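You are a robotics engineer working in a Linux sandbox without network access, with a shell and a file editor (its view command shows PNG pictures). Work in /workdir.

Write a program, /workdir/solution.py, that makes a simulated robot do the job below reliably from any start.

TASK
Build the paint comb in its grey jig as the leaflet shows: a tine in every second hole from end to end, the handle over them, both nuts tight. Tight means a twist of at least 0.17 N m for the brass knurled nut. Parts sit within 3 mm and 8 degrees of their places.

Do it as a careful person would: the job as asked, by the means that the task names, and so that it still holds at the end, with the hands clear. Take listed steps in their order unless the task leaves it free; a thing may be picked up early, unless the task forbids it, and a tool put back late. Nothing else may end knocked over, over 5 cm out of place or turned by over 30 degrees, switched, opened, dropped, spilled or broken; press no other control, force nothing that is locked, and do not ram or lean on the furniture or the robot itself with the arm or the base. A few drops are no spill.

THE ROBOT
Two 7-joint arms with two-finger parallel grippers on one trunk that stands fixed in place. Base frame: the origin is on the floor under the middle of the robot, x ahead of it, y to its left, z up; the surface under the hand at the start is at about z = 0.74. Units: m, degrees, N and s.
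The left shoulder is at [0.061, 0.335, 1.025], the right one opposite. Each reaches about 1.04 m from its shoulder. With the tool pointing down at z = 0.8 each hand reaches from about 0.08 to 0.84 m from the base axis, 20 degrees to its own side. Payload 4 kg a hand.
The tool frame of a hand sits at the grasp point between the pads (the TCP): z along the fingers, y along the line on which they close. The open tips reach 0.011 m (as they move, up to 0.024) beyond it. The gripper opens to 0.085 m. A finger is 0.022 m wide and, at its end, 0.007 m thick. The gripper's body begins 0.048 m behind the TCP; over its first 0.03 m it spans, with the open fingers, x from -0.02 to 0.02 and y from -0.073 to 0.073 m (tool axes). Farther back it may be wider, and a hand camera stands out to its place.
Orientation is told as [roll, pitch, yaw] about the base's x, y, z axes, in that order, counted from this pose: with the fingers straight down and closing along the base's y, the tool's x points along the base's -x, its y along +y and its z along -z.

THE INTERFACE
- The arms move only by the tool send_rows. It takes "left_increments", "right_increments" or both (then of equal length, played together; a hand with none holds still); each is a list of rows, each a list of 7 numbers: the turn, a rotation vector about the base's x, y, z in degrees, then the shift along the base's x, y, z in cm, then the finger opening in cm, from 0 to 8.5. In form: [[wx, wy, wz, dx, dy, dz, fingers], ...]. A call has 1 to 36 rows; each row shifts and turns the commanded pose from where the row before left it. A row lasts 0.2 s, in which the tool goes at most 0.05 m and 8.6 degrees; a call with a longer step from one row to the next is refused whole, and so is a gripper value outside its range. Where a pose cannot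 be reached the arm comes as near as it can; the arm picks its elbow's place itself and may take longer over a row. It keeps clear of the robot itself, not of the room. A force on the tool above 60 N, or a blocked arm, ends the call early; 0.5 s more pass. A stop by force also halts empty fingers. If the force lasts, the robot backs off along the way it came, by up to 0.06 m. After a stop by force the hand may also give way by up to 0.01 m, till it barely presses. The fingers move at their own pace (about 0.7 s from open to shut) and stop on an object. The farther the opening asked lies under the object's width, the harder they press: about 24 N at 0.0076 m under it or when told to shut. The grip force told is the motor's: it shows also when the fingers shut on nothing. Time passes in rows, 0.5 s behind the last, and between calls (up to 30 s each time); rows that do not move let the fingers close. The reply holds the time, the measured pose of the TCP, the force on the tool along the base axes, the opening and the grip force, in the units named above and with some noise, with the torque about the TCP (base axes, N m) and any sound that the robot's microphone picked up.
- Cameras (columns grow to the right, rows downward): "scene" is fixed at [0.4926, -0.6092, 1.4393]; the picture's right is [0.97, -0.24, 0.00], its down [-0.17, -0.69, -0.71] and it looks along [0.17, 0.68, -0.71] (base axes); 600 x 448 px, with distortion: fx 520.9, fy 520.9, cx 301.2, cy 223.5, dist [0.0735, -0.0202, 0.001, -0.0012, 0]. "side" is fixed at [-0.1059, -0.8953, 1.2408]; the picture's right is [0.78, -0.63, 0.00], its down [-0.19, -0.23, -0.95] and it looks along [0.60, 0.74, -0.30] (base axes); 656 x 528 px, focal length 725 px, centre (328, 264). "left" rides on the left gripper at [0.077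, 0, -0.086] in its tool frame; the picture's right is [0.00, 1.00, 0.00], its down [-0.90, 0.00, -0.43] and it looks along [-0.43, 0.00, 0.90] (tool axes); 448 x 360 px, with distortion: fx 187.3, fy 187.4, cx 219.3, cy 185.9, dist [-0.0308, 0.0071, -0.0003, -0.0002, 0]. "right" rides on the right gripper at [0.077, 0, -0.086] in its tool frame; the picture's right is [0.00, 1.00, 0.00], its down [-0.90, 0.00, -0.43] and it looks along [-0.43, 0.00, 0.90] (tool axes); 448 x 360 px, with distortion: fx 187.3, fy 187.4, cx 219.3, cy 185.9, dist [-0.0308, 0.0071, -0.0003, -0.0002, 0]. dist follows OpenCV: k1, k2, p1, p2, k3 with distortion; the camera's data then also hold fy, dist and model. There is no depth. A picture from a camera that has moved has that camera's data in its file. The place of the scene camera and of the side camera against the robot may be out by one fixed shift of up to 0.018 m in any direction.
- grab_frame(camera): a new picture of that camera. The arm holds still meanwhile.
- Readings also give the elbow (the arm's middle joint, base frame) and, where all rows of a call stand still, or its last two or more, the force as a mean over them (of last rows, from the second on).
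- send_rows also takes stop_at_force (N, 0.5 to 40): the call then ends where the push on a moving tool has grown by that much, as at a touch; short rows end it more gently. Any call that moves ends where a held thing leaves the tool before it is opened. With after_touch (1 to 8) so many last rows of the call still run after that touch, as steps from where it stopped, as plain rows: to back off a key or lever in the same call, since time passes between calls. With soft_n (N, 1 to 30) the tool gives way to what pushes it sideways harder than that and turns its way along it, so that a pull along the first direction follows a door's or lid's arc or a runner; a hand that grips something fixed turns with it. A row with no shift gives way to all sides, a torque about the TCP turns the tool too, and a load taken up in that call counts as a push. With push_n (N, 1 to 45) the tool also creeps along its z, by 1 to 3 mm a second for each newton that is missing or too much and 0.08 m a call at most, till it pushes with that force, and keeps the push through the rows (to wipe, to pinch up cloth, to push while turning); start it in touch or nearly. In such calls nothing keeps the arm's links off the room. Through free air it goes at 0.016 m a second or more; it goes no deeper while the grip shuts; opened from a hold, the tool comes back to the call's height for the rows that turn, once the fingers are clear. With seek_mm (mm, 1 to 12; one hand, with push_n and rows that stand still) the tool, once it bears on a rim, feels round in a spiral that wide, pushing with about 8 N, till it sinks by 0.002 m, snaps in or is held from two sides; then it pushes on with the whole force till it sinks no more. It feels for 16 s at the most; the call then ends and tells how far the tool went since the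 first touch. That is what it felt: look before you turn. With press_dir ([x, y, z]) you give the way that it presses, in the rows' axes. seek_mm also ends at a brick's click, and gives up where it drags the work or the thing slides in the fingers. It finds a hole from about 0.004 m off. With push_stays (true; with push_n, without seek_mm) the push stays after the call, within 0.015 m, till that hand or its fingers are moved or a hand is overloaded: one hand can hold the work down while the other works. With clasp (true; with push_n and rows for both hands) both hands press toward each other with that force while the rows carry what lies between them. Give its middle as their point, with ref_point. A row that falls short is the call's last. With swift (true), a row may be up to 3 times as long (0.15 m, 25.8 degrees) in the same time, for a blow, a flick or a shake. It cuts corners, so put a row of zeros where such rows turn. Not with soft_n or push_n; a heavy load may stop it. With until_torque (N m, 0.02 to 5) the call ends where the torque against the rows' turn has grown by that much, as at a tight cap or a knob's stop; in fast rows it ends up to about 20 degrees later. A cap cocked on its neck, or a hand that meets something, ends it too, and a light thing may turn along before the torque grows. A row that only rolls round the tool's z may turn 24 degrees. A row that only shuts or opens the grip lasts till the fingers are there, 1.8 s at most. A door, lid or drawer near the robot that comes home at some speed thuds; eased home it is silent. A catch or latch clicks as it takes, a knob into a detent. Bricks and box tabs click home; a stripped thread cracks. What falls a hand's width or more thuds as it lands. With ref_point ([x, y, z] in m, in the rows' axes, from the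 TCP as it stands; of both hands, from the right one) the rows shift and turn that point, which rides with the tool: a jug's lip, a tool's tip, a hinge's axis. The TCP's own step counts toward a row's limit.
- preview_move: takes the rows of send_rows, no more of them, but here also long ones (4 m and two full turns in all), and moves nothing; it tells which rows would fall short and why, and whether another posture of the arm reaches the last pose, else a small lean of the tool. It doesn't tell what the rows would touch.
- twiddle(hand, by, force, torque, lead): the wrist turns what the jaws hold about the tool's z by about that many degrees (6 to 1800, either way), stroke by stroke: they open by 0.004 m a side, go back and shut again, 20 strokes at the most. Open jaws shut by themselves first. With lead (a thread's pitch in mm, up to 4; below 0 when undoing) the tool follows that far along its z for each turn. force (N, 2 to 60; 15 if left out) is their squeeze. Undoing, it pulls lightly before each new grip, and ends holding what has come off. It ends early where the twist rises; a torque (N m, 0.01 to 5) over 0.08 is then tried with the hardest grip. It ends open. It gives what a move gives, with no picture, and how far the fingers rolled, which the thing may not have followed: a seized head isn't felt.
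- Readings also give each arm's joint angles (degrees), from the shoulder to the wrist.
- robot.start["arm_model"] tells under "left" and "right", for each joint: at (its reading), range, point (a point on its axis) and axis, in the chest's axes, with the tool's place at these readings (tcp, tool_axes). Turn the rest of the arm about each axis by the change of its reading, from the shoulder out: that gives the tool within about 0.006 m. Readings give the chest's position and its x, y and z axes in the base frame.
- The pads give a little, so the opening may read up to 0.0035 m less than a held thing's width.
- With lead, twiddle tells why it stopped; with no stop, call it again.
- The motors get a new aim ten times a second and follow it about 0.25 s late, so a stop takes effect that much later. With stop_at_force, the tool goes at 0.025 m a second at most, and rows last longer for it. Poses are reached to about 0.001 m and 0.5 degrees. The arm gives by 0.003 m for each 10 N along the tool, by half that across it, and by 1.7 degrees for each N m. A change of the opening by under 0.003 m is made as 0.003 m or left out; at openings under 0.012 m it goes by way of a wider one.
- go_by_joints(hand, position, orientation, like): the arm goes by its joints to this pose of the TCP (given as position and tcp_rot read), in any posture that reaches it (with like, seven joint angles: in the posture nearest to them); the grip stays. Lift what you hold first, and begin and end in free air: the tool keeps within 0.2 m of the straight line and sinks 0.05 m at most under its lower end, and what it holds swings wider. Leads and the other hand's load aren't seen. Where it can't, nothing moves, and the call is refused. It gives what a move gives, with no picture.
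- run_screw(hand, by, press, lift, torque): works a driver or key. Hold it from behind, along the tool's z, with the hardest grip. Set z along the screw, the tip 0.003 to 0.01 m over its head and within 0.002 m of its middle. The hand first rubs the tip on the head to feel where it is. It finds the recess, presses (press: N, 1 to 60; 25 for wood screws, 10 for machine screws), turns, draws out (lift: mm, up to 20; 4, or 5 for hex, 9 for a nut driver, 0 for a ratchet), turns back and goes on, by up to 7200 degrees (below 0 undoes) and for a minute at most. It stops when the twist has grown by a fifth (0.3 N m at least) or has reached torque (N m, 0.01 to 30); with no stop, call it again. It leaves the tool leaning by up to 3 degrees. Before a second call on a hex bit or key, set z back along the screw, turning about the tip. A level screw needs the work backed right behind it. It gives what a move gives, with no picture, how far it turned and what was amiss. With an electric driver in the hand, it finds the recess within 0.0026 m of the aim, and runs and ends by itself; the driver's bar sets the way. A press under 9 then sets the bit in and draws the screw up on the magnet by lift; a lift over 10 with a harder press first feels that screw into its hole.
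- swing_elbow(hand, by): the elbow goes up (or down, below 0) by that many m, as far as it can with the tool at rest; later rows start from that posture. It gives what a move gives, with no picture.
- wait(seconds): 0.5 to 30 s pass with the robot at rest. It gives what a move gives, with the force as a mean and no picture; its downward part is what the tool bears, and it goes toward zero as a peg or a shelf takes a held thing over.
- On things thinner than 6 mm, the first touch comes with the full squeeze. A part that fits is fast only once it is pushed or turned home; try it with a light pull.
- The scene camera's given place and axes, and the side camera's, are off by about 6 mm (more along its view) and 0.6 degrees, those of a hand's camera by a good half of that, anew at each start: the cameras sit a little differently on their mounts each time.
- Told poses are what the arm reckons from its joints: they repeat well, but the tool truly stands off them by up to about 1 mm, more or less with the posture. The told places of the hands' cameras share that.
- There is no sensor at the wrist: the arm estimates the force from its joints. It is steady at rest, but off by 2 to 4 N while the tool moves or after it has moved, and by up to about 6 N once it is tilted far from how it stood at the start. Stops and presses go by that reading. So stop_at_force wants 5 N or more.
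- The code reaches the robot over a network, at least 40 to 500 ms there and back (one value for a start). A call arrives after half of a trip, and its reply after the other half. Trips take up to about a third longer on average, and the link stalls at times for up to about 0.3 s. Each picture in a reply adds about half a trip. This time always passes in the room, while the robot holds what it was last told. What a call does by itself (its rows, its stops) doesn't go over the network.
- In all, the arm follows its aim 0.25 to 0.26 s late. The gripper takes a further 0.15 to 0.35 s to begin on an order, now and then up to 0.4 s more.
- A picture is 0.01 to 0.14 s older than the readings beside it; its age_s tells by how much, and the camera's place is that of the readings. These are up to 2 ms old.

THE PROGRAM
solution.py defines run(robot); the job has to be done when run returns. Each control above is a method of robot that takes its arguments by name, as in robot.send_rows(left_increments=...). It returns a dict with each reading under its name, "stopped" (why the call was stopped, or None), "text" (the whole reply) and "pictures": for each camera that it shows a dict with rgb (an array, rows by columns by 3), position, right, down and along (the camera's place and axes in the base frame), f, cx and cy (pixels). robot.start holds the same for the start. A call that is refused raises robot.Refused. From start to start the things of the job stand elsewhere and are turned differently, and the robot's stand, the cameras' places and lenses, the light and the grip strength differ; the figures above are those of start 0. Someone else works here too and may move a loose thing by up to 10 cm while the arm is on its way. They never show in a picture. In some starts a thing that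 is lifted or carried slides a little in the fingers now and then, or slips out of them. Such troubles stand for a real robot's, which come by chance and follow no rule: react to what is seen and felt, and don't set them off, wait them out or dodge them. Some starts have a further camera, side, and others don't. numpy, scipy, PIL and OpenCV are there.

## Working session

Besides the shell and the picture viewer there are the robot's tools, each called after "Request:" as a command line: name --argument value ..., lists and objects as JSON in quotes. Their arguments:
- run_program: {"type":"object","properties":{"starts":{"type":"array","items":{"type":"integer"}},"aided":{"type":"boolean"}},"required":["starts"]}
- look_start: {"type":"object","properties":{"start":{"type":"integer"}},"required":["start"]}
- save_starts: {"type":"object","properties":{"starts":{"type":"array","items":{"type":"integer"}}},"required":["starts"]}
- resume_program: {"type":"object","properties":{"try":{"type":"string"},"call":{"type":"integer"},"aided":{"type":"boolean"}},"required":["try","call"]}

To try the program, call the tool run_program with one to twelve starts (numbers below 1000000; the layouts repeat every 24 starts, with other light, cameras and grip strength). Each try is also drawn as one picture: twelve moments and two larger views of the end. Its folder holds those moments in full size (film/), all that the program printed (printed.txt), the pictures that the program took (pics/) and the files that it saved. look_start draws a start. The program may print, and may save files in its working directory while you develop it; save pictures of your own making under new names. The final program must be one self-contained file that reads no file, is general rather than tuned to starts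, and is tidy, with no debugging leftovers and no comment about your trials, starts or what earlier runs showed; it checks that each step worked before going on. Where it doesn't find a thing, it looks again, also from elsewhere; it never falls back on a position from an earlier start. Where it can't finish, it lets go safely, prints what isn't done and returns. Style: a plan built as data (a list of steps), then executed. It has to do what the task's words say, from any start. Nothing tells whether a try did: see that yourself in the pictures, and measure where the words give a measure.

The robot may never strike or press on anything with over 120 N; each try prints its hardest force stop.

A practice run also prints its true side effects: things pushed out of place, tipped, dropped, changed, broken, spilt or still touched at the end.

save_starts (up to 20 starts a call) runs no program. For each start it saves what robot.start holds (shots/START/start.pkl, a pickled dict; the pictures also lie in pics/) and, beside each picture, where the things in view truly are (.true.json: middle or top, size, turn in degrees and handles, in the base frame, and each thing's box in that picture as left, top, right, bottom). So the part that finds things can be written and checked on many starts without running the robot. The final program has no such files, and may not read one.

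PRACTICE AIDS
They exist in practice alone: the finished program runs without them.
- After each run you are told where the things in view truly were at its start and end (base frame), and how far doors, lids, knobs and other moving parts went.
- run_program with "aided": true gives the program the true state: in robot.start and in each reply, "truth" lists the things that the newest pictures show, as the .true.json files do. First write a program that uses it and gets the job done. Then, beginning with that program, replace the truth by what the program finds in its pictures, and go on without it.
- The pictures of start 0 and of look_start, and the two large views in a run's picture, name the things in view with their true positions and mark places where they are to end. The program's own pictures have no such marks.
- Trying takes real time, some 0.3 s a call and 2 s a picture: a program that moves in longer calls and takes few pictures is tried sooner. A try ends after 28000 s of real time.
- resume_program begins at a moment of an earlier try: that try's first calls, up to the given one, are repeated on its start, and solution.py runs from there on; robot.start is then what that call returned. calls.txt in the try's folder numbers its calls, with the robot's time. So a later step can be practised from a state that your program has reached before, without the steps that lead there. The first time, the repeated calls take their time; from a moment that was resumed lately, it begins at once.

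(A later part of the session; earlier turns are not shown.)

```bash
cd /workdir && cat src/c_hand.py src/d_plan.py
```

```text
# ------------------------------------------------------------------ moving

class Setback(Exception):
    """Something went wrong that another attempt may put right."""


class Slip(Setback):
    def __init__(self, model, pose):
        super().__init__(f"the {model.name} slipped out of the fingers")
        self.model, self.pose = model, pose


class Hand:
    """One arm. Its aim is the commanded x, y, z, yaw, lean and roll, with the yaw not wrapped."""

    REACH = 0.718             # from the shoulder to the wrist
    WRIST = 0.3095            # from the wrist to the TCP
    POSTURE = [0, 30, 0, 90, 0, 70, 0]
    GRID = np.array([0.001, 0.001, 0.001, 0.5, 0.5, 0.5])

    def __init__(self, robot, side):
        self.robot, self.side, self.reading = robot, side, robot.start
        self.outwards = 1 if side == "left" else -1
        self.shoulder = np.array([0.061, 0.335 * self.outwards, 1.025])
        roll_axis = robot.start["arm_model"][side]["axis"][-1][2]
        self.winding = -np.sign(roll_axis * self.read("joint angles")[-1])
        self.opening = 0.085
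        self.mount = np.eye(4)
        self.load = self.held = None          # the model in the fingers, and its pose in the hand's frame
        self.width = 0.0                      # at which the fingers last stopped
        self.asked = []                       # steep poses, and whether the arm can take them up
        self.aim = np.zeros(6)
        self.resync()

    def read(self, name):
        return self.reading[f"{self.side}_{name}"]

    @property
    def pose(self):
        roll, pitch, yaw = self.read("tcp_rot")
        return frame(self.read("position"), yaw, -pitch, roll)

    @property
    def aimed(self):
        return frame(self.aim[:3], *self.aim[3:])

    @property
    def is_wound_up(self):
        """Whether the shoulder or the wrist has swung through to its other side, where the joints soon run out."""
        joints = self.read("joint angles")
        return min(joints[1], joints[5]) < 0 or max(abs(joints[0]), abs(joints[4])) > 95

    def look(self):
        picture = self.robot.grab_frame(camera=self.side)["pictures"][self.side]
        return View(picture, self.pose, self.read("grip_width"), self.mount)

    def examine(self):
        """Measures whether the load has slid in the fingers. Returns the view, with the load left out."""
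        view = self.look()
        if self.load:
            before = self.pose @ self.held
            freedom = leeway(0, 0.5, 4) if self.load.is_round else leeway(5, 0.7, 3, 0, 4, 0.7)
            pose, score = recheck(view, self.load, before, freedom)
            trace("held", self.load.name, brief(inverse(before) @ pose), round(score, 2), "abs", brief(inverse(self.pose) @ pose)) #DBG
            view.items.append((self.load, pose, "%.2f" % score)) #DBG
            seen = inverse(self.pose) @ pose
            if score > 0.35 and (pose[2, 3] < before[2, 3] - 0.002 or not self.load.is_round):
                self.held = seen
            elif score > 0.7:
                self.held = shift(y=(seen - self.held)[1, 3]) @ self.held
            view.hide(self.load.placed(self.pose @ self.held))
        return view

    # What the arm can do

    def free_yaw(self, position):
        """The yaw at which the wrist has as much room to roll one way as the other."""
        return bearing(position[:2] - self.shoulder[:2]) + 180 * self.winding

    def twist(self, pose):
        return wrap(bearing(pose[:2, 0]) - self.free_yaw(pose[:3, 3]) + 10 * self.winding) - 10 * self.winding

    def shortfall(self, pose, spare=0.0):
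        """The level shift that would bring a pose within reach, with so much to spare."""
        arm = pose[:3, 3] + self.WRIST * pose[:3, 2] - self.shoulder
        level = hypot(*arm[:2])
        excess = max(level + spare - max(self.REACH ** 2 - arm[2] ** 2, 0) ** 0.5, 0)
        return arm * (1, 1, 0) * -excess / level

    def is_cramped(self, pose):
        """Whether the wrist is too near the trunk or a shoulder, at a pose or as the hand backs off from it."""
        wrists = apply(pose, [(0, 0, self.WRIST), (0, 0, self.WRIST + 0.1)])
        own, other = (np.linalg.norm(wrists - self.shoulder * (1, side, 1), axis=1).min() for side in (1, -1))
        return wrists[:, 0].min() < 0.15 or own < 0.26 or other < 0.20

    def reaches(self, pose):
        return not self.shortfall(pose).any() and abs(self.twist(pose)) < 152 and not self.is_cramped(pose)

    def nearest(self, pose):
        return shift(*self.shortfall(pose)) @ pose

    def manages(self, pose):
        """Asks the robot whether the arm can go from here to a pose, unless it has asked about one much like it."""
        for other, answer in self.asked:
            if apart(pose, other) < 0.03 and turn_between(pose, other) < (3 if answer else 12):
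                return answer
        way = [self.nearest(frame(point[:3], *point[3:])) for point in np.linspace(self.aim, self.aim_for(pose), 17)]
        rows = [self.row(before, after) for before, after in zip(way, way[1:])]
        text = self.robot.preview_move(**{f"{self.side}_increments": rows})["text"]
        trace("preview", self.side, brief(pose), text[:230]) #DBG
        self.asked.append((pose, "fall short" not in text))
        return self.asked[-1][1]

    # Rows and calls

    def resync(self, slack=0.0):
        """Takes over those parts of the measured pose that are off by more than slack steps of the grid.

        Returns the largest of these errors.
        """
        error = np.r_[self.pose[:3, 3], angles(self.pose)] - self.aim
        error[3] = wrap(error[3])
        if abs(error[3]) > 20:              # a turn was cut short, perhaps by more than half a round
            error[3] = self.aim_for(self.pose)[3] - self.aim[3]
        steps = np.round(error / self.GRID) * (abs(error / self.GRID) > slack)
        self.aim = self.aim + steps * self.GRID
        return abs(steps).max()

    def aim_for(self, pose):
        aim = np.r_[pose[:3, 3], self.free_yaw(pose[:3, 3]) + self.twist(pose), angles(pose)[1:]]
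        return np.round(aim / self.GRID) * self.GRID

    def row(self, before, after, share=1.0):
        turn = Rotation.from_matrix(after[:3, :3] @ before[:3, :3].T).as_rotvec(degrees=True)
        return (share * np.r_[turn, 100 * (after - before)[:3, 3]]).tolist() + [100 * float(self.opening)]

    def rows_to(self, pose, pace=0.04, keep_in_reach=False):
        goal = self.aim_for(pose)
        change = goal - self.aim
        distance = np.linalg.norm(change[:3])
        only_rolls = distance < 0.0018 and not goal[4:].any() and not self.aim[4:].any()
        most_turn = 20 if only_rolls else 8.4
        count = int(np.ceil(max(distance / pace, np.linalg.norm(change[3:]) / most_turn) - 1e-6))
        way = [frame(point[:3], *point[3:]) for point in np.linspace(self.aim, goal, count + 1)]
        if keep_in_reach:
            way[1:-1] = [self.nearest(point) for point in way[1:-1]]
        rows = []
        for before, after in zip(way, way[1:]):
            parts = 1 + int(max(turn_between(before, after) / (most_turn + 0.1),
                                np.linalg.norm((after - before)[:3, 3]) / 0.049))
            rows += [self.row(before, after, 1 / parts)] * parts
        self.aim = goal
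        return rows

    def still(self, count=1):
        return [[0.0] * 6 + [100 * float(self.opening)]] * count

    def send(self, rows, **options):
        """Plays rows. Returns whether they were stopped."""
        for first in range(0, len(rows), 36):
            self.reading = self.robot.send_rows(**{f"{self.side}_increments": rows[first:first + 36]}, **options)
            trace_call(self, len(rows[first:first + 36]), options) #DBG
            stopped = self.reading["stopped"]
            if stopped:
                self.resync()
            empty = self.read("grip_width") < (self.width + self.opening) / 2 or "left the" in (stopped or "")
            if self.load and empty:
                model, self.load = self.load, None
                raise Slip(model, self.pose @ self.held)
            if stopped:
                return True
        return False

    def run(self, rows):
        if self.send(rows):
            raise Setback(f"the {self.side} arm was stopped: {self.reading['stopped']}")

    # Motions

    def move(self, pose, pace=0.04):
        """A straight move through free air that comes to rest on the pose."""
        for _ in range(3):
            self.run(self.rows_to(pose, pace) + self.still(2))
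            error = self.resync(np.array([0.75, 0.75, 1.5, 1.5, 1.3, 1.3]))
            if not error:
                return
        if error > 3:
            raise Setback(f"the {self.side} arm fell short")

    def hang(self, pose):
        """How far the gripper and its load reach under the TCP."""
        solids = self.load.placed(pose @ self.held) if self.load else []
        return pose[2, 3] - min([underside(pose, self.opening)] + [lowest([solid]) for solid in solids])

    def travel(self, pose, opening=None, over=0.90):
        """Goes to a pose, or as near as it reaches, with the gripper and its load passing over a height."""
        way = [self.aimed, pose, pose]
        if apart(self.aimed, pose) > 0.02 or turn_between(self.aimed, pose) > 20:
            if not self.load and underside(self.aimed, self.opening) < TABLE + POCKET_FLOOR:
                self.back_off(0.06)         # the fingers may be under something
            cruise = over + max(self.hang(self.aimed), self.hang(pose))
            way[:2] = [raised(end, max(cruise - end[2, 3], 0)) for end in (self.aimed, pose)]
        rows = []
        for point in way:
            rows += self.rows_to(self.nearest(point), keep_in_reach=True)
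            self.opening = self.opening if opening is None else opening
        self.run(rows + self.still(2))
        self.resync(2.0)

    def feel(self, pose, pace=0.002, force=6):
        """Moves down to a pose unless something is in the way. Returns the height left."""
        for _ in range(4):
            before = self.pose[2, 3]
            stopped = self.send(self.rows_to(pose, pace), stop_at_force=force)
            if not stopped or before - self.pose[2, 3] < 0.001:
                break
        return self.pose[2, 3] - pose[2, 3]

    def rise(self, height, pace=0.015):
        self.run(self.rows_to(raised(self.aimed, height), pace))

    def back_off(self, distance):
        self.run(self.rows_to(self.nearest(self.aimed @ shift(z=distance)), 0.015))

    def shut_on(self, grip):
        """Shuts the fingers. Returns whether they stopped at the grip's width."""
        self.opening = max(grip.width - 0.010, 0.0)
        self.run(self.still())
        self.width = self.read("grip_width")
        return -0.003 < self.width - grip.width < 0.005

    def release(self, play=0.008):
        self.load = None
        self.opening = min(self.width + play, 0.085)
        self.run(self.still())

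    def lookouts(self):
        """Poses from which the camera overlooks the table."""
        for x, y in ((0.59, 0.36), (0.56, 0.10), (0.56, 0.62), (0.42, 0.25)) if self.side == "left" else \
                ((0.58, -0.15), (0.54, 0.08), (0.58, -0.36), (0.42, -0.10)):
            position = np.array([x, y, 1.05])
            yield frame(position, self.free_yaw(position) - 155 * self.winding)

    def circle(self, around, stations):
        """Views of a place. A station is the wrist's twist, how far the TCP is ahead, its height and its lean."""
        if self.twist(self.aimed) * self.winding > 0:
            stations = stations[::-1]
        views = []
        for twist, ahead, height, lean in stations:
            place = frame((*around[:2, 3], height), self.free_yaw(around[:3, 3]) + twist * self.winding)
            self.travel(place @ frame((ahead, 0, 0), lean=lean), 0.085, 0.87)
            views.append(self.look())
        return views

    def park(self):
        """Takes the hand away from the table, and the arm back into its usual posture."""
        position = np.array([0.41, 0.48 * self.outwards, 1.02])
        pose = frame(position, self.free_yaw(position) + np.clip(self.twist(self.pose), -120, 120))
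        if apart(self.pose, pose) > 0.01:
            self.travel(pose)
        if apart(self.pose, pose) > 0.05:   # the arm is caught near the trunk, so it first moves away from that
            self.travel(shift(0.15, 0.05 * self.outwards, 0.02) @ self.aimed)
            self.travel(pose)
        if self.is_wound_up or apart(self.pose, pose) > 0.05:
            with suppress(self.robot.Refused):
                self.reading = self.robot.go_by_joints(hand=self.side, position=position.tolist(), like=self.POSTURE,
                                                       orientation=[0, 0, float(angles(pose)[0])])
                trace("unwound", self.side, self.read("joint angles"), self.reading["text"][:200]) #DBG
                self.aim = self.aim_for(pose)
                self.asked.clear()
        if apart(self.pose, pose) > 0.05:
            raise Setback(f"the {self.side} arm did not get out of the way")


# ------------------------------------------------------------------ choosing grips

PLAY = 0.014                  # how much wider than a thing the fingers come down on it
STEEPEST = 71                 # tilt of a hand
UNTURNED = 200                # the cost of laying a thing down as it hangs
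FINGERTIPS = Grip((0, 0, 0), 1, 0.0, 0.0001)


def probes(step_x, step_y, count):
    """Offsets on a grid, the nearest first; those along x count as nearer."""
    grid = sorted(product(range(-5, 6), range(-3, 4)), key=lambda k: k[0] ** 2 + 3 * k[1] ** 2)
    return [shift(i * step_x, j * step_y) for i, j in grid[:count]]


@dataclass(frozen=True)
class Fitting:
    """How a part goes into its seat."""
    entry: float              # how far it is lowered past the rim
    fall: float               # how far it falls from there when it is let go
    slack: float              # by how much the lowering may stop short
    spots: list               # where it is tried, counted from the seat


FITTINGS = {BAR: Fitting(POCKET_DEPTH, 0, 0.0035, probes(0.002, 0.0013, 15)),
            TINE: Fitting(SHAFT - 0.012, 0.012, 0.024, probes(0.0014, 0.0013, 33)),
            HANDLE: Fitting(STUD_HEIGHT, 0, 0.005, probes(0.002, 0.0013, 15)),
            NUT: Fitting(0.0035, 0.0025, 0.002, probes(0.0015, 0.0015, 24))}


@dataclass
class Hold:
    """A way to take a thing."""
    cost: float
    hand: Hand
    grip: Grip
    opening: float
    pose: np.ndarray          # of the hand


def steepness(pose):
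    return tilt(pose) / 2 + (tilt(pose) / 15) ** 2


def holds(hand, model, thing):
    """The ways to take a thing as it lies. A round one may be taken askew; it then turns in the fingers."""
    for grip in model.grips:
        across = model.is_round and grip.axis == 1
        if across:
            lines = [frame(yaw=bearing(thing[:2, 2]) + turn)[:3, 1] for turn in range(0, 360, 15)]
        elif model.is_round:
            lines = [frame(yaw=bearing(thing[:2, 2]) + turn)[:3, 1] for turn in (90, 270) if abs(thing[2, 2]) < 0.4]
        else:
            lines = [sign * thing[:3, grip.axis] for sign in (1, -1)]
        for line in lines:
            skew = abs(line @ thing[:3, 2]) * across
            if skew < 0.8 and abs(line[2]) < 0.75:
                base = frame(apply(thing, grip.centre), bearing(line) - 90, 0, degrees(asin(line[2])))
                cost = grip.cost + (30 + 100 * skew) * (skew > 0.1)
                for lean in range(-70, 66, 5):
                    pose = base @ grasp(grip, lean)
                    for play in (PLAY, PLAY / 2, PLAY * 2)[:3 if skew > 0.1 else 2]:
                        yield Hold(cost + steepness(pose) + max(lean, 0) / 2 + 500 * abs(play - PLAY), hand, grip,
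                                   round(grip.width + play, 3), pose)


def in_hand(model, thing, hand_pose):
    """A thing's pose in a hand's frame; a round thing is counted as spun till its y or x is along the hand's y or z."""
    held = inverse(hand_pose) @ thing
    spin = bearing(held[1, :2]) - 90 if abs(held[1, 2]) < 0.1 else bearing(held[2, :2])
    return held @ frame(yaw=spin) if model.is_round else held


def stance(hand, pose, opening, rise, points):
    """The cost of having a hand at a pose, and rising from there, among these points of things."""
    if tilt(pose) > STEEPEST or not (hand.reaches(pose) and hand.reaches(raised(pose, rise))):
        return np.inf
    room = 1000 * clearance(pose, opening, points)
    strain = 1000 * np.linalg.norm(hand.shortfall(raised(pose, rise), spare=0.008))
    return (hand.twist(pose) / 50) ** 2 + 0.25 * (10 - room) ** 2 + 0.3 * strain ** 2 if room > 1 else np.inf


def seatings(model, seat, held):
    """The poses, with their costs, in which a thing that is held so can be let go in its seat."""
    if abs(held[1, 2]) > 0.1:
        return []
    turns = range(0, 360, 15 if model.is_round else 180)
    poses = [raised(seat, FITTINGS[model].fall) @ frame(yaw=turn) for turn in turns]
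    return [(steepness(pose @ inverse(held)), pose) for pose in poses if tilt(pose @ inverse(held)) < 52]


def restings(model, held, opening, work, points):
    """The poses, with their costs, in which a thing that is held so can be let go on the table near the robot.

    A tine is laid across the robot's front. Other things are stood upright, or tipped so that they fall upright;
    one that is upside down is first turned onto its side.
    """
    if model is TINE:
        attitudes = [(0, frame(lean=sign * LYING_TILT)) for sign in (1, -1)]
    elif model is NUT:
        attitudes = [(abs(tip), frame(lean=tip)) for tip in (*range(-30, 31, 5), -95, 95)]
    else:
        attitudes = [(abs(tip), frame(roll=tip)) for tip in (*range(-40, 41, 5), -125, 125)]
    choices = []
    for cost, attitude in attitudes + [(UNTURNED, shift(*-held[:3, 3]) @ held)]:
        hand_pose = attitude @ inverse(held)
        bottom = lowest(model.placed(attitude))
        drop = max(bottom - underside(hand_pose, opening), 0)
        if tilt(hand_pose) < STEEPEST:
            middle = apply(attitude, filling(model).mean(0))
            cost += 3000 * drop + steepness(hand_pose) / 2
            choices.append((cost, shift(*-middle[:2], drop - bottom) @ attitude))
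    plan, goals = cKDTree(points[points[:, 2] > BOARD, :2]), []
    for (cost, pose), yaw in product(sorted(choices, key=lambda choice: choice[0])[:2],
                                     range(90, 450, 180 if model is TINE else 45)):
        pose = frame(yaw=yaw) @ pose
        footprint = apply(pose, filling(model))[:, :2]
        for aside in (0, -0.07, 0.07, -0.14, 0.14):
            spot = np.array([max(0.40, NEAR_EDGE - footprint[:, 0].min()), work[1, 3] + aside])
            room = 1000 * plan.query(footprint + spot, distance_upper_bound=0.06)[0].min()
            if room > 10:
                goals.append((cost + 50 * abs(aside) + 0.01 * max(60 - room, 0) ** 2, shift(*spot, TABLE) @ pose))
    return goals


def escapes(model, thing, work, points):
    """Level shifts that take a thing away from the others, the least crowded way first."""
    body = apply(thing, filling(model))
    others = cKDTree(points[points[:, 2] > body[:, 2].min() + 0.002])

    def crowding(way):
        distances = others.query(body + np.linspace(0.2, 1, 5)[:, None, None] * way, distance_upper_bound=0.05)[0]
        return np.exp(-distances / 0.008).mean(1).max() + 0.1 * np.exp(-distances[-1] / 0.02).mean()

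    ways = [length * frame(yaw=yaw)[:3, 0] for length in (0.04, 0.07) for yaw in range(0, 360, 20)]
    least, most = NEAR_EDGE - body[:, 0].min(), max(work[0, 3] + BEHIND_JIG - body[:, 0].max(), 0)
    return sorted((way for way in ways if least < way[0] < most), key=crowding)


def touches(hands, model, thing, points):
    """Hands and the poses, the best first, in which their shut fingertips rest on the top of a thing."""
    body = apply(thing, filling(model))
    top = body[body[:, 2] > body[:, 2].max() - 0.0025]
    inner = top[np.argsort(np.linalg.norm(top - body.mean(0), axis=1))[:max(len(top) // 4, 5)]]
    spot = np.r_[inner.mean(0)[:2], body[:, 2].max()]
    poses = [frame(spot, yaw) @ grasp(FINGERTIPS, lean) for yaw in range(0, 360, 15) for lean in range(-70, 31, 10)]
    options = [(steepness(pose) + stance(hand, pose, 0.0, 0.02, points), hand, pose)
               for hand, pose in product(hands, poses)]
    return [(hand, pose) for cost, hand, pose in sorted(options, key=lambda option: option[0]) if cost < np.inf]
```

```bash
cd /workdir && sed -n 1,350p src/e_job.py
```

```text
# ------------------------------------------------------------------ the job

JIG_SEAT = shift(z=-POCKET_FLOOR)
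ASKEW = 0.0011                # a thing that is so much wider than its grip sits askew in the fingers
TIGHT = (0.21, 0.18)          # N m: the twist that a nut has to stand at first, and if the fingers keep sliding on it
STALL = 0.35                  # N m: the twist at which a stroke ends
NIP = 20                      # the last turn of a nut that has stood the twist
STROKES = ((0, 280), (-8, 120), (-12, 120), (-16, 120), (-20, 120), (-25, 100), (-30, 80))   # a hand's lean and sweep
CALIBRATING = ((-125, 0, 0.90, 20), (-45, 0.07, 0.93, -20), (35, 0, 0.89, 0), (110, 0.05, 0.94, 0))
SURVEYING = tuple((twist, -0.075, 0.89, 0) for twist in (-135, -45, 45, 135))


def aligned(pose, like):
    """The same lie of a thing that looks alike from both ends, with the heading nearer to another pose's."""
    return pose if pose[:3, 0] @ like[:3, 0] >= 0 else pose @ frame(yaw=180)


def agrees(one, other, distance, turn):
    return apart(one, other) < distance and turn_between(one, other) < turn


def in_seat(model, pose, seat):
    off = inverse(seat) @ aligned(pose, seat)
    ends = np.zeros((1, 3)) if model.is_round else np.outer(STUD_PLACES, (1, 0, 0))
    aside = 0.006 if model is NUT else 0.0035
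    return np.all(abs(apply(off, ends) - ends) < (aside, aside, 0.0035)) and tilt(off) < 10


class Job:
    """Knows where the things are. The work is the bar's seat in the jig; all other seats are counted from it."""

    def __init__(self, robot):
        self.robot = robot
        self.hands = {side: Hand(robot, side) for side in ("left", "right")}
        self.hand = None          # the hand that is out over the table
        self.work = None
        self.fitted = []          # models and their seats
        self.knocked_out = []     # the same of parts that have to be fitted again
        self.loose = {model: [] for model in (BAR, HANDLE, RACK, TINE, NUT)}
        self.lost = {}            # for a model, a place that wants a close look
        self.boards = np.zeros((1, 3))   # points of the boards, which hinder a grip on what has fallen beside them
        self.failed = []          # poses of a hand at which a grip came to nothing, since the last part went in

    def use(self, hand):
        """Takes the other hand out of the way."""
        if hand is not self.hand:
            next(other for other in self.hands.values() if other is not hand).park()
            self.hand = hand
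        return hand

    def things(self, but=()):
        things = [(model, pose) for model, poses in self.loose.items() for pose in poses
                  if not any(pose is other for other in but)]
        if self.work is not None:
            things += [(model, self.work @ seat) for model, seat in [(JIG, JIG_SEAT)] + self.fitted]
        return things

    def points(self, but=()):
        return np.vstack([apply(pose, filling(model)) for model, pose in self.things(but)] + [self.boards])

    def skyline(self):
        """A height at which a load passes over everything."""
        return self.points()[:, 2].max() + 0.015

    def forget(self, model, thing):
        self.loose[model] = [pose for pose in self.loose[model] if pose is not thing]

    def note_fitted(self, model, seat):
        self.fitted.append((model, seat))
        self.failed.clear()

    def doubt(self, parts):
        """Has parts that were fitted looked for and, if they are out of their seats, fitted again."""
        self.fitted = [part for part in self.fitted if not any(part is other for other in parts)]
        self.knocked_out += parts
        self.lost[parts[0][0]] = self.work
        raise Setback(f"a {parts[0][0].name} is no longer seen in its seat")

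    def recover(self, trouble):
        for hand in self.hands.values():
            hand.resync()
        if isinstance(trouble, Slip):
            self.lost[trouble.model] = trouble.pose

    def prepare(self):
        """Puts right what would hinder the next step."""
        for hand in self.hands.values():
            if hand.is_wound_up:
                hand.park()
        while self.knocked_out:
            self.fit_part(*self.knocked_out[-1])
            self.knocked_out.pop()

    # Finding the loose things

    def calibrate(self, hand, model, things):
        """Finds how a camera sits on its hand, from four views of these things. Returns the views, if they agree."""
        middle = frame(np.mean([pose[:3, 3] for pose in things], axis=0))
        views = hand.circle(middle, CALIBRATING)
        things, sightings = find(views[0], model, middle, 0.2) or things, []
        marks = [(0, 0, model.plan[2])] if model.is_round else np.linspace(model.holes[0], model.holes[-1], 3)
        for view, (number, thing) in product(views, enumerate(things)):
            pose, score = refit(view, model, thing, 1.4 * model.freedom)
            view.items.append((model, pose, "%.2f" % score)) #DBG
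            if score > 0.45:
                sightings.append((view, number, view.project(apply(pose, marks))))
        if len({view for view, _, _ in sightings}) < len(views):
            trace("sightings", len(sightings)) #DBG
            return None
        mount, things, miss = adjust_mount(things, leeway(20, 20, 10, 0, 2, 5), marks, sightings)
        level = min(model.levels, key=lambda level: abs(level - things[0][2, 3]))
        if all(abs(thing[2, 3] - level) < 0.004 and tilt(thing) < 1 for thing in things):
            things = [frame((*thing[:2, 3], level), angles(thing)[0]) for thing in things]
            mount, _, miss = adjust_mount(things, leeway(20, 20, 0.5, 0, 0.2, 5), marks, sightings)
        trace("mount", hand.side, brief(mount), round(miss, 2), len(sightings), model.name, brief(things[0])) #DBG
        if miss > 0.7:
            return None
        hand.mount = mount
        for view in views:
            view.remount(mount)
        return views

    def take_stock(self, views, model, place):
        """Brings what is known of one kind of thing round a place up to date. Returns whether none is missing."""
        before, wanted = self.loose[model], model.count - sum(other is model for other, _ in self.fitted)
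        others = cKDTree(self.points(before))
        fits = []
        for pose, score in locate(views, model, place, 0.22, self.things(before)):
            if model is NUT and apart(pose, place) < 0.03 and pose[:3, 2] @ place[:3, 2] < 0:
                pose = pose @ OTHER_FACE    # its faces look alike, so it is taken to lie as it was let go
            if lowest(model.placed(pose)) < BOARD + 0.008 or others.query(apply(pose, filling(model)))[0].min() < 0.01:
                fits.append((pose, score - 0.08 * sum(apart(pose, missed) < 0.03 for missed in self.failed)))
        outer = [pose for pose in before if apart(pose, place) > 0.12]
        unmoved = [pose for pose in outer if any(apart(pose, other) < 0.01 for other, _ in fits)]
        fits = [(pose, score) for pose, score in fits if all(apart(pose, other) > 0.01 for other in unmoved)]
        unseen = [pose for pose in outer if not any(pose is other for other in unmoved)]
        self.loose[model] = (unmoved + distinct(model, fits) + unseen)[:wanted]
        complete = len(self.loose[model]) == wanted
        vague = [pose for pose, score in fits if score > (model.least_score if complete else 0.35)
                 and apart(pose, place) > 0.07 and (score < 0.75 or tilt(pose) > 5)]
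        if vague:
            self.lost[model] = min(vague, key=lambda pose: apart(pose, place))
        racked = [pose[:3, 3] for pose in self.loose[TINE] if abs(pose[2, 3] - TINE.levels[0]) < 0.004]
        if len(racked) == TINE.count:
            self.loose[RACK] = [frame((*np.mean(racked, 0)[:2], BOARD), bearing(longest_direction(racked)))]
        trace("stock", model.name, [brief(pose) for pose in self.loose[model]], "vague" * len(vague)) #DBG
        return complete

    def search(self, model):
        """Looks from four sides where a thing was lost, and then at other places till none is missing."""
        start = self.lost.get(model, self.work)
        places = sorted((frame((x, y, TABLE)) for x in (0.45, 0.69) for y in (-0.27, 0, 0.27, 0.54)),
                        key=lambda place: -apart(place, start))
        for _ in range(10):
            if model not in self.lost and not places:
                break
            place = self.lost[model] if model in self.lost else places.pop()
            hand = min(self.hands.values(),
                       key=lambda hand: apart(place, frame(hand.shoulder)) - 0.08 * (hand is self.hand))
            views = self.use(hand).circle(place, SURVEYING)
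            self.lost.pop(model, None)
            self.boards = np.unique(np.vstack([self.boards, board_points(views, place)]), axis=0)
            if self.take_stock(views, model, place) and model not in self.lost:
                break
        if not self.loose[model]:
            self.failed.clear()
            raise Setback(f"no {model.name} was found")

    # Finding the work

    def long_parts(self):
        """The jig and the topmost long part in it, with their seats."""
        return [(JIG, JIG_SEAT)] + [part for part in self.fitted if not part[0].is_round][-1:]

    def fit_work(self, view, guess, freedom, coming=()):
        """Fits the work as a whole and then by its top. Returns its pose, a score and whether the top was seen well."""
        solids = [solid for model, seat in (*self.fitted, *coming) for solid in model.placed(guess @ seat)]
        sights = []
        for model, seat in self.long_parts():
            top = model.placed(guess @ seat)[0][:, 2].max()
            above = [solid for solid in solids if not (model is HANDLE and np.ptp(solid, axis=0).max() > 0.05)]
            sights.append((view.without(above, top + 0.002), model.moved(seat)))
        pose, score = fit(sights, guess, freedom)
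        finer, agreement = fit(sights[-1:], pose, leeway(1, 1, 0, 0, 0, 0.5))
        view.items += [(model, finer @ seat, "%.2f/%.2f" % (score, agreement)) for model, seat in self.long_parts()] #DBG
        if score > 0.35: trace("work", brief(finer), round(score, 2), round(agreement, 2), brief(inverse(guess) @ finer)) #DBG
        return (finer, score, True) if agreement > 0.5 else (pose, score, False)

    def spot_work(self, view, around, radius, coming):
        """Looks for the work within a radius of a pose. Returns whether it was seen."""
        guesses = [] if self.work is None else [self.work]
        for model, seat in self.long_parts():
            for pose in candidates(view, model, TABLE + POCKET_FLOOR + seat[2, 3], around[:2, 3], radius):
                outwards = frame(yaw=bearing(pose[:3, 3] - self.hands["left"].shoulder))
                guess = aligned(pose, outwards if self.work is None else self.work) @ inverse(seat)
                guesses.append(self.fit_work(view, guess, JIG.freedom, coming)[0])
        fits = [self.fit_work(view, guess, JIG.freedom, coming) for guess in guesses if guess[0, 3] > NEAR_EDGE]
        pose, score, _ = max(fits, key=lambda entry: entry[1], default=(None, 0, False))
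        if score > JIG.least_score:
            self.work = pose
        return score > JIG.least_score

    def scan_for_work(self, coming):
        """Looks from above, and then from one place after another. Returns whether the work was seen."""
        hand = self.hand
        ways = [(hand, pose) for pose in hand.lookouts()]
        ways.insert(0, (hand, frame((hand.aim[0] - 0.05, hand.aim[1], 1.0), angles(ways[0][1])[0])))
        if not hand.load:
            ways += [(other, pose) for other in self.hands.values() if other is not hand for pose in other.lookouts()]
        for hand, pose in ways:
            self.use(hand).travel(pose, None if hand.load else 0.085)
            if self.spot_work(hand.examine(), hand.pose, 0.4, coming):
                return True
        return False

    def across_work(self, hand):
        """A pose from which the camera sees the work from end to end, also past a long load."""
        poses = [frame((*self.work[:2, 3], 0.95), angles(self.work)[0] + turn) @ shift(0.05) for turn in (-90, 90)]
        return min((pose for pose in poses if abs(hand.twist(pose)) < 150),
                   key=lambda pose: abs(hand.twist(pose) - hand.twist(hand.pose))
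                   + 3000 * np.linalg.norm(hand.shortfall(pose)))

    def find_work(self, coming=()):
        """Finds the work afresh, till a view across it shows it where it was last seen."""
        hand = self.hand
        for _ in range(4):
            before = self.work
            if before is not None:
                self.use(hand).travel(self.across_work(hand))
                if self.spot_work(hand.examine(), before, 0.13, coming):
                    if agrees(self.work, before, 0.03, 15):
                        return
                    continue
            if not self.scan_for_work(coming):
                break
        if self.fitted and not self.fitted[-1][0].is_round:
            self.doubt(self.fitted[-1:])
        raise Setback("the jig was not seen to stand still")

    def visit_work(self, hand, viewpoint, coming=()):
        """Brings the hand to a viewpoint, which depends on the work, and measures the work from there.

        Where the fingers hide too much of it, a view across it that shows it in the same place will do.
        """
        confirmed = False
        for _ in range(3):
            self.use(hand).travel(viewpoint(), over=self.skyline() if hand.load else 0.87)
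            view = hand.examine()
            pose, score, exact = self.fit_work(view, self.work, leeway(3, 3, 0, 0, 0, 1), coming)
            if hand.aim[4] > 25:            # from so low, the pocket's wall is taken for the end of the bar
                pose = pose @ shift(-(inverse(self.work) @ pose)[0, 3])
            if score > 0.4 and agrees(pose, self.work, 0.006 if exact else 0.009, 2.5):
                if exact and self.fitted:   # from so near, the bare jig shows only one of its ends
                    self.work = pose
                return view
            if confirmed:
                return view
            before = self.work
            self.find_work(coming)
            confirmed = agrees(self.work, before, 0.004, 2)
        raise Setback("the jig is not where it was seen")

    # Planning

    def manages(self, hand, pose):
        _, lean, roll = angles(pose)
        return -37 < lean < 15 and abs(roll) < 15 or self.use(hand).manages(pose)

    def ending(self, hand, model, held, width, seat, points, limit=np.inf):
        """The cost and the pose of the best way to let go of a load in a seat or, with no seat, on the table."""
        opening = round(width + PLAY, 3)
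        if seat is None:
            goals, rise = restings(model, held, opening, self.work, points), 0.03
        else:
            goals, rise = seatings(model, self.work @ seat, held), FITTINGS[model].entry + 0.01
        goals = [(cost + stance(hand, pose @ inverse(held), opening, rise, points), pose)
                 for cost, pose in goals if cost < limit]
        return next(((cost, pose) for cost, pose in sorted(goals, key=lambda goal: goal[0])
                     if cost < limit and self.manages(hand, pose @ inverse(held))), (np.inf, None))

    def plan(self, model, thing, seat):
        """The best hold on a thing with which it can be brought to a seat or, with no seat, to the table."""
        options = [hold for hand in self.hands.values() for hold in holds(hand, model, thing)]
        for hold in options:
            failures = sum(agrees(hold.pose, pose, 0.03, 30) for pose in self.failed)
            hold.cost += 4 * (hold.hand is not self.hand) + (30 * failures if failures < 3 else np.inf)
        there, floor = self.points([thing]), min(lowest(model.placed(thing)), BOARD + 0.003)
        here = np.vstack([there, apply(thing, filling(model))])
        best, least, limit, endings = None, np.inf, np.inf, {}
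        for hold in sorted(options, key=lambda hold: hold.cost):
            if hold.cost >= limit:
                break
            held = in_hand(model, thing, hold.pose)
            key = hold.hand, tuple(held.round(3).ravel())
            if endings.get(key) == np.inf or underside(hold.pose, hold.opening) < floor + 0.001:
                continue
            cost = hold.cost + stance(hold.hand, hold.pose, hold.opening, FITTINGS[model].entry + 0.02, here)
            if cost < limit:
                if key not in endings:
                    endings[key], _ = self.ending(hold.hand, model, held, hold.grip.width, seat, there,
                                                  least - hold.cost)
                if cost + endings[key] < least and self.manages(hold.hand, hold.pose):
                    best, least = hold, cost + endings[key]
                    limit = min(limit, cost + 10 if seat is None and endings[key] < UNTURNED else least)
        trace("plan", model.name, brief(thing), "relay" * (seat is None), round(least, 1), best and (best.hand.side, brief(best.pose), best.grip.centre)) #DBG
        return best

    def plan_drag(self, model, thing):
        """A hand, its pose on a thing and a shift that brings it to where it can be gripped, or else nearer."""
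        def passes(hand, pose, way):
            path = (shift(*share * way) @ pose for share in (0.25, 0.5, 0.75, 1))
            return all(stance(hand, step, 0.0, 0.02, points) < np.inf for step in path) and self.manages(hand, pose)

        points = self.points()
        options = touches(self.hands.values(), model, thing, points)
        drags = []
        for way in escapes(model, thing, self.work, points)[:16]:
            touch = next((touch for touch in options if passes(*touch, way)), None)
            if touch and self.plan(model, shift(*way) @ thing, None):
                return *touch, way
            drags.append(touch and way[0] < -0.02 and (*touch, way))
        if any(drags[:8]):
            return next(drag for drag in drags if drag)
        raise Setback(f"no hand can get at the {model.name}")

    # Handling

    def drag(self, model, thing):
        """Presses the shut fingertips on a thing that cannot be gripped and draws it towards the open."""
        self.forget(model, thing)
        self.lost[model] = thing
        hand, pose, way = self.plan_drag(model, thing)
        trace("drag", model.name, brief(thing), hand.side, brief(pose), np.round(way * 1000)) #DBG
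        self.use(hand).travel(raised(pose, 0.005) @ shift(z=0.06), 0.0)
        hand.feel(raised(pose, 0.005), 0.004)
        if 0.001 < hand.feel(raised(pose, -0.008)) < 0.012:
            hand.resync()
            hand.rise(-0.002)
            hand.send(hand.rows_to(shift(*way) @ hand.aimed, 0.004), stop_at_force=15)
            self.lost[model] = shift(*way / 2) @ thing
        hand.rise(0.006)
        hand.back_off(0.05)
        raise Setback(f"the {model.name} had to be drawn into the open")

    def pick(self, model, thing, hold, trusted):
        """Comes down on a thing, grips and lifts it. One that is not trusted to lie there must be seen first."""
        def sighted(reach, turn):
            view = hand.look().without(others, above=apply(thing, model.middle)[2] + 0.015)
            freedom = leeway(reach, reach, 0) if model.is_round else leeway(reach, reach, reach / 4, 0, 0, turn)
            seen, score = recheck(view, model, pose @ held, freedom)
```

```bash
cd /workdir && sed -n 351,700p src/e_job.py
```

```text
            trace("sighted", model.name, brief(seen), round(score, 2), "off", brief(inverse(pose) @ seen @ inverse(held))) #DBG
            view.items.append((model, seen, "%.2f" % score)) #DBG
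            return seen @ inverse(held) if score > 0.45 and agrees(seen, pose @ held, 0.002 * reach, 3 * turn) else None

        hand, pose, held = self.use(hold.hand), hold.pose, in_hand(model, thing, hold.pose)
        self.forget(model, thing)
        self.lost[model] = thing
        others = [solid for other, place in self.things() for solid in other.placed(place)]
        hand.travel(pose @ shift(z=max(0.045, 0.87 - pose[2, 3])), hold.opening)
        seen = sighted(4, 1.5)
        if seen is None and not trusted:
            raise Setback(f"the {model.name} is not where it was seen")
        pose = pose if seen is None else seen
        self.failed.append(pose)            # till the fingers have shut on the thing
        hand.move(hand.nearest(pose @ shift(z=0.035)))
        hand.feel(pose, 0.004)
        seen = sighted(2, 0.7)
        pose = pose if seen is None else seen
        off = abs((inverse(hand.pose) @ pose)[:3, 3])
        there = np.all(off < (0.007, 0.004, 0.006))
        if there and np.any(off[:2] > (0.0015, 0.001)):
            hand.move(pose)
        if not (there and hand.shut_on(hold.grip)):
            hand.opening = hold.opening
            hand.run(hand.still())
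            hand.back_off(0.05)
            raise Setback(f"the fingers did not shut on the {model.name}")
        del self.lost[model], self.failed[-1]
        off = inverse(hand.pose) @ pose
        hand.load, hand.held = model, frame(off[:3, 3] * (1, 0, 1), lean=angles(off)[1]) @ held
        self.lift(hand)

    def lift(self, hand):
        """Takes the load up; one that lies under the bar is first drawn out from there."""
        load = apply(inverse(self.work) @ hand.pose @ hand.held, filling(hand.load))
        if self.fitted and load[:, 2].max() < 0.005 and np.all(abs(load[:, :2]) < (0.11, 0.02), axis=1).any():
            side = np.sign((inverse(self.work) @ hand.pose @ shift(z=0.05))[1, 3])
            hand.rise(0.008)
            hand.feel(hand.nearest(shift(*(0.075 * side * self.work[:3, 1])) @ hand.aimed), 0.005, force=10)
        upright = tilt(hand.pose @ hand.held) < 20 and hand.load is TINE
        hand.rise(SHAFT + 0.008 if upright else 0.035, 0.012)

    def put_down(self, hand):
        """Lays the load on a free part of the table in front of the robot."""
        model = hand.load
        rest = self.ending(hand, model, hand.held, hand.width, None, self.points())[1]
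        if rest is None:
            rest = hand.pose @ hand.held
            rest = raised(rest, TABLE - lowest(model.placed(rest)))
        else:
            hand.travel(raised(rest @ inverse(hand.held), 0.025), over=self.skyline())
        trace("rest", brief(rest), brief(rest @ inverse(hand.held))) #DBG
        hand.feel(raised(rest @ inverse(hand.held), -0.001), 0.003)
        self.lost[model] = hand.pose @ hand.held @ shift(*model.middle)
        hand.rise(0.001)
        hand.release()
        if abs(hand.aim[5]) > 35:           # drawn back on the level, the upper finger tips the thing the right way
            hand.feel(shift(*0.03 * hand.pose[:2, 2]) @ hand.aimed, 0.004)
        hand.back_off(0.05)

    def sight_stud(self, view, seat):
        """Sets the work right by the stud that a nut is to go on."""
        guess = raised(self.work @ seat, -THREAD_LENGTH)
        stud, score = refit(view, STUD, guess, STUD.freedom)
        trace("stud", brief(stud), round(score, 2), brief(inverse(guess) @ stud)) #DBG
        view.items.append((STUD, stud, "%.2f" % score)) #DBG
        if score > STUD.least_score:
            self.work = shift(*(stud - guess)[:3, 3]) @ self.work

    def count_tines(self, hand):
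        """Looks past the handle in the fingers whether all tines are still in their holes."""
        def is_missing(model, seat):
            head = view.project(apply(self.work @ seat, model.solids[0]))
            shown = view.shows(head)
            return model is TINE and shown.mean() > 0.4 and view.sample(view.tints["green"], head)[shown].max() < 0.3

        hand.travel(shift(*0.05 * hand.aimed[:2, 0]) @ hand.aimed, over=self.skyline())
        view = hand.examine()
        trace("count", [(round(float(view.shows(h).mean()), 2), round(float(view.sample(view.tints["green"], h).max()), 2)) for h in [view.project(apply(self.work @ s, m.solids[0])) for m, s in self.fitted[1:]]]) #DBG
        missing = [part for part in self.fitted if is_missing(*part)]
        if missing:
            self.doubt(missing)

    def insert(self, hand, seat):
        """Lowers the load into its seat, trying one spot after another, and lets go of it there."""
        def goal(spot=np.eye(4)):
            return self.work @ ending @ spot @ inverse(hand.held)

        def viewpoint():
            nonlocal ending
            pose = self.ending(hand, model, hand.held, hand.width, seat, self.points())[1]
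            if pose is None:
                self.put_down(hand)
                raise Setback(f"the {model.name} has to be gripped anew")
            ending = inverse(self.work) @ pose
            if model.is_round:
                return raised(goal(shift(0.022 if model is NUT else 0)), fitting.entry + 0.014)
            return min((raised(goal(shift(y=aside)), fitting.entry + 0.03) for aside in (-0.04, 0.04)),
                       key=lambda pose: apart(pose, frame(hand.shoulder)))

        model, fitting, ending = hand.load, FITTINGS[hand.load], None
        for attempt, spot in enumerate(fitting.spots):
            if attempt % (len(fitting.spots) // 3 if model.is_round else 3) == 0:
                view = self.visit_work(hand, viewpoint)
                if model is NUT:
                    self.sight_stud(view, seat)
                if model is HANDLE:
                    self.count_tines(hand)
                if not model.is_round:
                    hand.move(raised(goal(spot), fitting.entry + 0.008))
                    hand.examine()
            hand.move(raised(goal(spot), fitting.entry + (0.007 if attempt == 0 else 0.004)))
            trace("aim", model.name, attempt, "off", brief(inverse(self.work @ ending) @ hand.pose @ hand.held)) #DBG
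            left = self.sink(hand, goal(spot), fitting)
            trace("sunk", model.name, round(left * 1000, 1)) #DBG
            if left < -0.0038:
                break
            if left < fitting.slack:
                hand.resync()
                hand.rise(0.001)
                hand.release()
                hand.rise(0.03)
                return
            if model is TINE and abs(left - fitting.entry) < 0.008:
                hand.held = inverse(hand.pose) @ raised(hand.pose @ hand.held, fitting.entry - left)
            hand.rise(max(fitting.entry - left, 0) + 0.004, 0.005)
        hand.rise(fitting.entry + 0.01, 0.005)
        self.put_down(hand)
        self.find_work()
        raise Setback(f"the {model.name} did not go into its seat")

    @staticmethod
    def sink(hand, goal, fitting):
        """Lowers the load as far as it goes. Returns the height by which the hand stays above its goal."""
        def left():
            return hand.pose[2, 3] - goal[2, 3]

        if hand.feel(raised(goal, max(fitting.entry - 0.005, 0)), 0.0015) > 0.002:
            return left()
        if fitting.entry > 0.02:
            hand.feel(goal if fitting.fall else raised(goal, 0.004), 0.004, force=8)
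        if not fitting.fall:
            hand.feel(raised(goal, -0.008), force=8)
        return left()

    def sits(self, hand, model, seat):
        """Whether pictures show a part in its seat."""
        def viewpoint():
            if model.is_round:
                return frame((*(self.work @ seat)[:2, 3], 0.90), *hand.aim[3:5])
            return self.across_work(hand)

        views = [self.visit_work(hand, viewpoint, [(model, seat)])]
        goal, freedom = self.work @ seat, leeway(3, 3, 0)
        if model is not TINE:
            views += hand.circle(goal, SURVEYING[1::2])
            freedom = leeway(3, 3, 4) if model.is_round else leeway(4, 3, 4, 0, 1.5, 1)
        studs = BAR.placed(self.work)[1:] if model is HANDLE else []
        pose, score = fit([(view.without(studs), model) for view in views], goal, freedom)
        trace("sits", model.name, brief(inverse(goal) @ pose), round(score, 2)) #DBG
        for view in views: view.items.append((model, pose, "%.2f" % score)) #DBG
        return score > model.least_score and in_seat(model, pose, goal)

    # The steps

    def look_over(self, side, models):
        """Checks a camera on the first of these kinds of thing that serves, and notes where they all are."""
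        hand = self.use(self.hands[side])
        for lookout in hand.lookouts():
            hand.travel(lookout, 0.085)
            view = hand.look()
            for gauge in models:
                things = find(view, gauge, lookout, 0.3)
                views = things and self.calibrate(hand, gauge, things)
                if views:
                    for model in models:
                        if not self.take_stock(views, model, frame(np.mean([pose[:3, 3] for pose in things], axis=0))):
                            for pose in find(view, model, lookout, 0.45):
                                if all(apart(pose, other) > 0.03 for other in self.loose[model]):
                                    self.lost.setdefault(model, pose)
                    return
        raise Setback("nothing was seen to stand still")

    def fit_part(self, model, seat):
        load = self.hand.load
        if load not in (None, model):
            self.put_down(self.hand)
            self.search(load)
        if not self.hand.load:
            trusted = model in self.lost or not self.loose[model]
            if trusted:
                self.search(model)
            thing = min(self.loose[model], key=lambda pose: apart(pose, self.work @ seat))
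            if in_seat(model, thing, self.work @ seat):
                self.forget(model, thing)
                self.note_fitted(model, seat)
                return
            if model is NUT and in_seat(model, thing, raised(self.work @ seat, -THREAD_LENGTH)):
                thing[:] = thing @ OTHER_FACE   # it slid down the stud, as its thread takes from one face only
            lies_true = not model.is_round or tilt(thing) < 1 or model is TINE and on_clear_table(thing)
            direct = self.plan(model, thing, seat) if lies_true else None
            hold = direct or self.plan(model, thing, None)
            if hold is None:
                self.drag(model, thing)
            self.pick(model, thing, hold, trusted)
            if not direct or hold.hand.width > hold.grip.width + ASKEW:
                self.put_down(hold.hand)
                raise Setback(f"the {model.name} was laid down for a better grip")
        self.insert(self.hand, seat)
        self.lost[model] = self.work @ seat
        if not self.sits(self.hand, model, seat):
            raise Setback(f"the {model.name} is not seen in its seat")
        del self.lost[model]
        self.note_fitted(model, seat)

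    def tighten(self, seat):
        """Runs a nut down its stud, stroke by stroke, till it stands a twist."""
        def on_nut(yaw):
            return frame(axis + grip.centre, yaw) @ grasp(grip, lean)

        def arc(first, last, drop):
            count = int(abs(last - first) / (8.01 if lean else 20.01)) + 1
            return sum((hand.rows_to(raised(on_nut(first + (last - first) * k / count), -drop * k / count))
                        for k in range(1, count + 1)), [])

        def height():
            return (self.fitted[-1][1] - seat)[2, 3]

        def break_off(reason):
            hand.opening = grip.width + PLAY
            hand.run(hand.still())
            hand.rise(0.05)
            raise Setback(reason)

        def viewpoint():
            nonlocal axis, middle
            axis = (self.work @ seat)[:3, 3]
            middle = hand.free_yaw(axis)
            return raised(on_nut(middle + sweep / 2), 0.05)

        if self.fitted[-1][0] is not NUT or apart(self.fitted[-1][1], seat) > 0.01:
            self.fit_part(NUT, raised(seat, THREAD_LENGTH))
        grip, axis, middle = NUT.grips[0], (self.work @ seat)[:3, 3], 0
        hands = sorted(self.hands.values(), key=lambda hand: hand is not self.hand)
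        for (lean, sweep), hand in product(STROKES, hands):
            if all(hand.reaches(on_nut(hand.free_yaw(axis) + k * sweep / 2)) for k in (-1, 0, 1)):
                break
        else:
            raise Setback("the nut is out of reach")
        trace("screw", hand.side, lean, sweep) #DBG
        hand.opening = grip.width + PLAY
        self.visit_work(hand, viewpoint)
        viewpoint()
        if hand.feel(on_nut(middle + sweep / 2), 0.004) > 0.003:
            break_off("the fingers did not come down round the nut")
        to_turn = 360 * height() / THREAD_PITCH
        while to_turn > -1500:
            seen, score = refit(hand.look(), NUT, frame(axis + (0, 0, height())), leeway(3, 3, 0))
            trace("nut", round(2160 - to_turn), brief(inverse(frame(axis)) @ seen), round(score, 2)) #DBG
            if score > 0.4:
                axis = axis + 0.6 * np.r_[seen[:2, 3] - axis[:2], 0]
            hand.move(on_nut(middle + sweep / 2))
            if not hand.shut_on(grip):
                if np.isclose(height(), THREAD_LENGTH):     # its thread has not taken, so it may have fallen off
                    self.lost[NUT] = self.work @ self.fitted.pop()[1]
                break_off("the fingers did not shut on the nut")
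            hand.send(arc(middle + sweep / 2, middle - sweep / 2, 0.001), until_torque=STALL)
            to_turn -= max(middle + sweep / 2 - hand.aim[3], 20)
            self.fitted[-1] = NUT, raised(seat, max(to_turn, 0) / 360 * THREAD_PITCH)
            hand.opening = grip.width + 0.009
            checking = to_turn < -100
            hand.run(hand.still() + arc(hand.aim[3], middle + (15 if checking else sweep / 2), 0))
            if checking:
                torque = float(np.interp(-to_turn, (400, 1000), TIGHT))
                hand.reading = self.robot.twiddle(hand=hand.side, by=30, force=30, torque=torque, lead=1)
                trace_call(hand, 0, {}) #DBG
                hand.resync()
                if "twist" in (hand.reading["stopped"] or ""):
                    break
                if "nothing" in (hand.reading["stopped"] or ""):
                    break_off("the fingers came off the nut")
                hand.run(hand.rows_to(on_nut(hand.aim[3])) + arc(hand.aim[3], middle + sweep / 2, 0))
        else:
            break_off("the nut does not get tight")
        hand.move(on_nut(hand.aim[3]))
        hand.shut_on(grip)
        hand.run(arc(hand.aim[3], hand.aim[3] - NIP, 0) + hand.still())
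        hand.release()
        hand.rise(0.03)
        if not self.sits(hand, NUT, seat):
            raise Setback("the nut is tight, but not down on the handle")

    def withdraw(self):
        for hand in self.hands.values():
            if hand.load:
                self.put_down(hand)
            hand.park()


def nut_seat(place, height=0.0):
    return shift(place, 0, BAR_HEIGHT + PLATE_HEIGHT + height)


PLAN = [
    ("look over the tines and nuts", Job.look_over, "right", (TINE, NUT)),
    ("look over the bar and handle", Job.look_over, "left", (BAR, HANDLE)),
    ("find the jig", Job.find_work),
    ("lay the bar in the jig", Job.fit_part, BAR, shift()),
    *[(f"put a tine into hole {hole}", Job.fit_part, TINE, shift(*BAR.holes[hole - 1])) for hole in (1, 3, 5, 7, 9)],
    ("set the handle over the tines", Job.fit_part, HANDLE, shift(z=BAR_HEIGHT)),
    ("set the first nut on its stud", Job.fit_part, NUT, nut_seat(STUD_PLACES[0], THREAD_LENGTH)),
    ("tighten the first nut", Job.tighten, nut_seat(STUD_PLACES[0])),
    ("set the second nut on its stud", Job.fit_part, NUT, nut_seat(STUD_PLACES[1], THREAD_LENGTH)),
    ("tighten the second nut", Job.tighten, nut_seat(STUD_PLACES[1])),
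]
ATTEMPTS = 20


def perform(job, name, action, *arguments):
    """Does one step, with further attempts after a setback. Returns whether it is done."""
    for _ in range(ATTEMPTS):
        try:
            job.prepare()
            action(job, *arguments)
            return True
        except (Setback, job.robot.Refused, ValueError, cv2.error) as trouble:   # the last two: a fit that broke down
            print(f"{name}: {trouble}")
            trace("SETBACK", name, trouble, "" if isinstance(trouble, Setback) else traceback.format_exc()) #DBG
            job.recover(trouble)
    return False


def run(robot):
    job = Job(robot)
    for number, step in enumerate(PLAN):
        if not checkpoint(job, number, step[0]): continue #DBG
        if not perform(job, *step):
            print("Not done:", "; ".join(name for name, *_ in PLAN[number:]))
            break
    else:
        print("The comb is built.")
    perform(job, "take the hands away", Job.withdraw)
```

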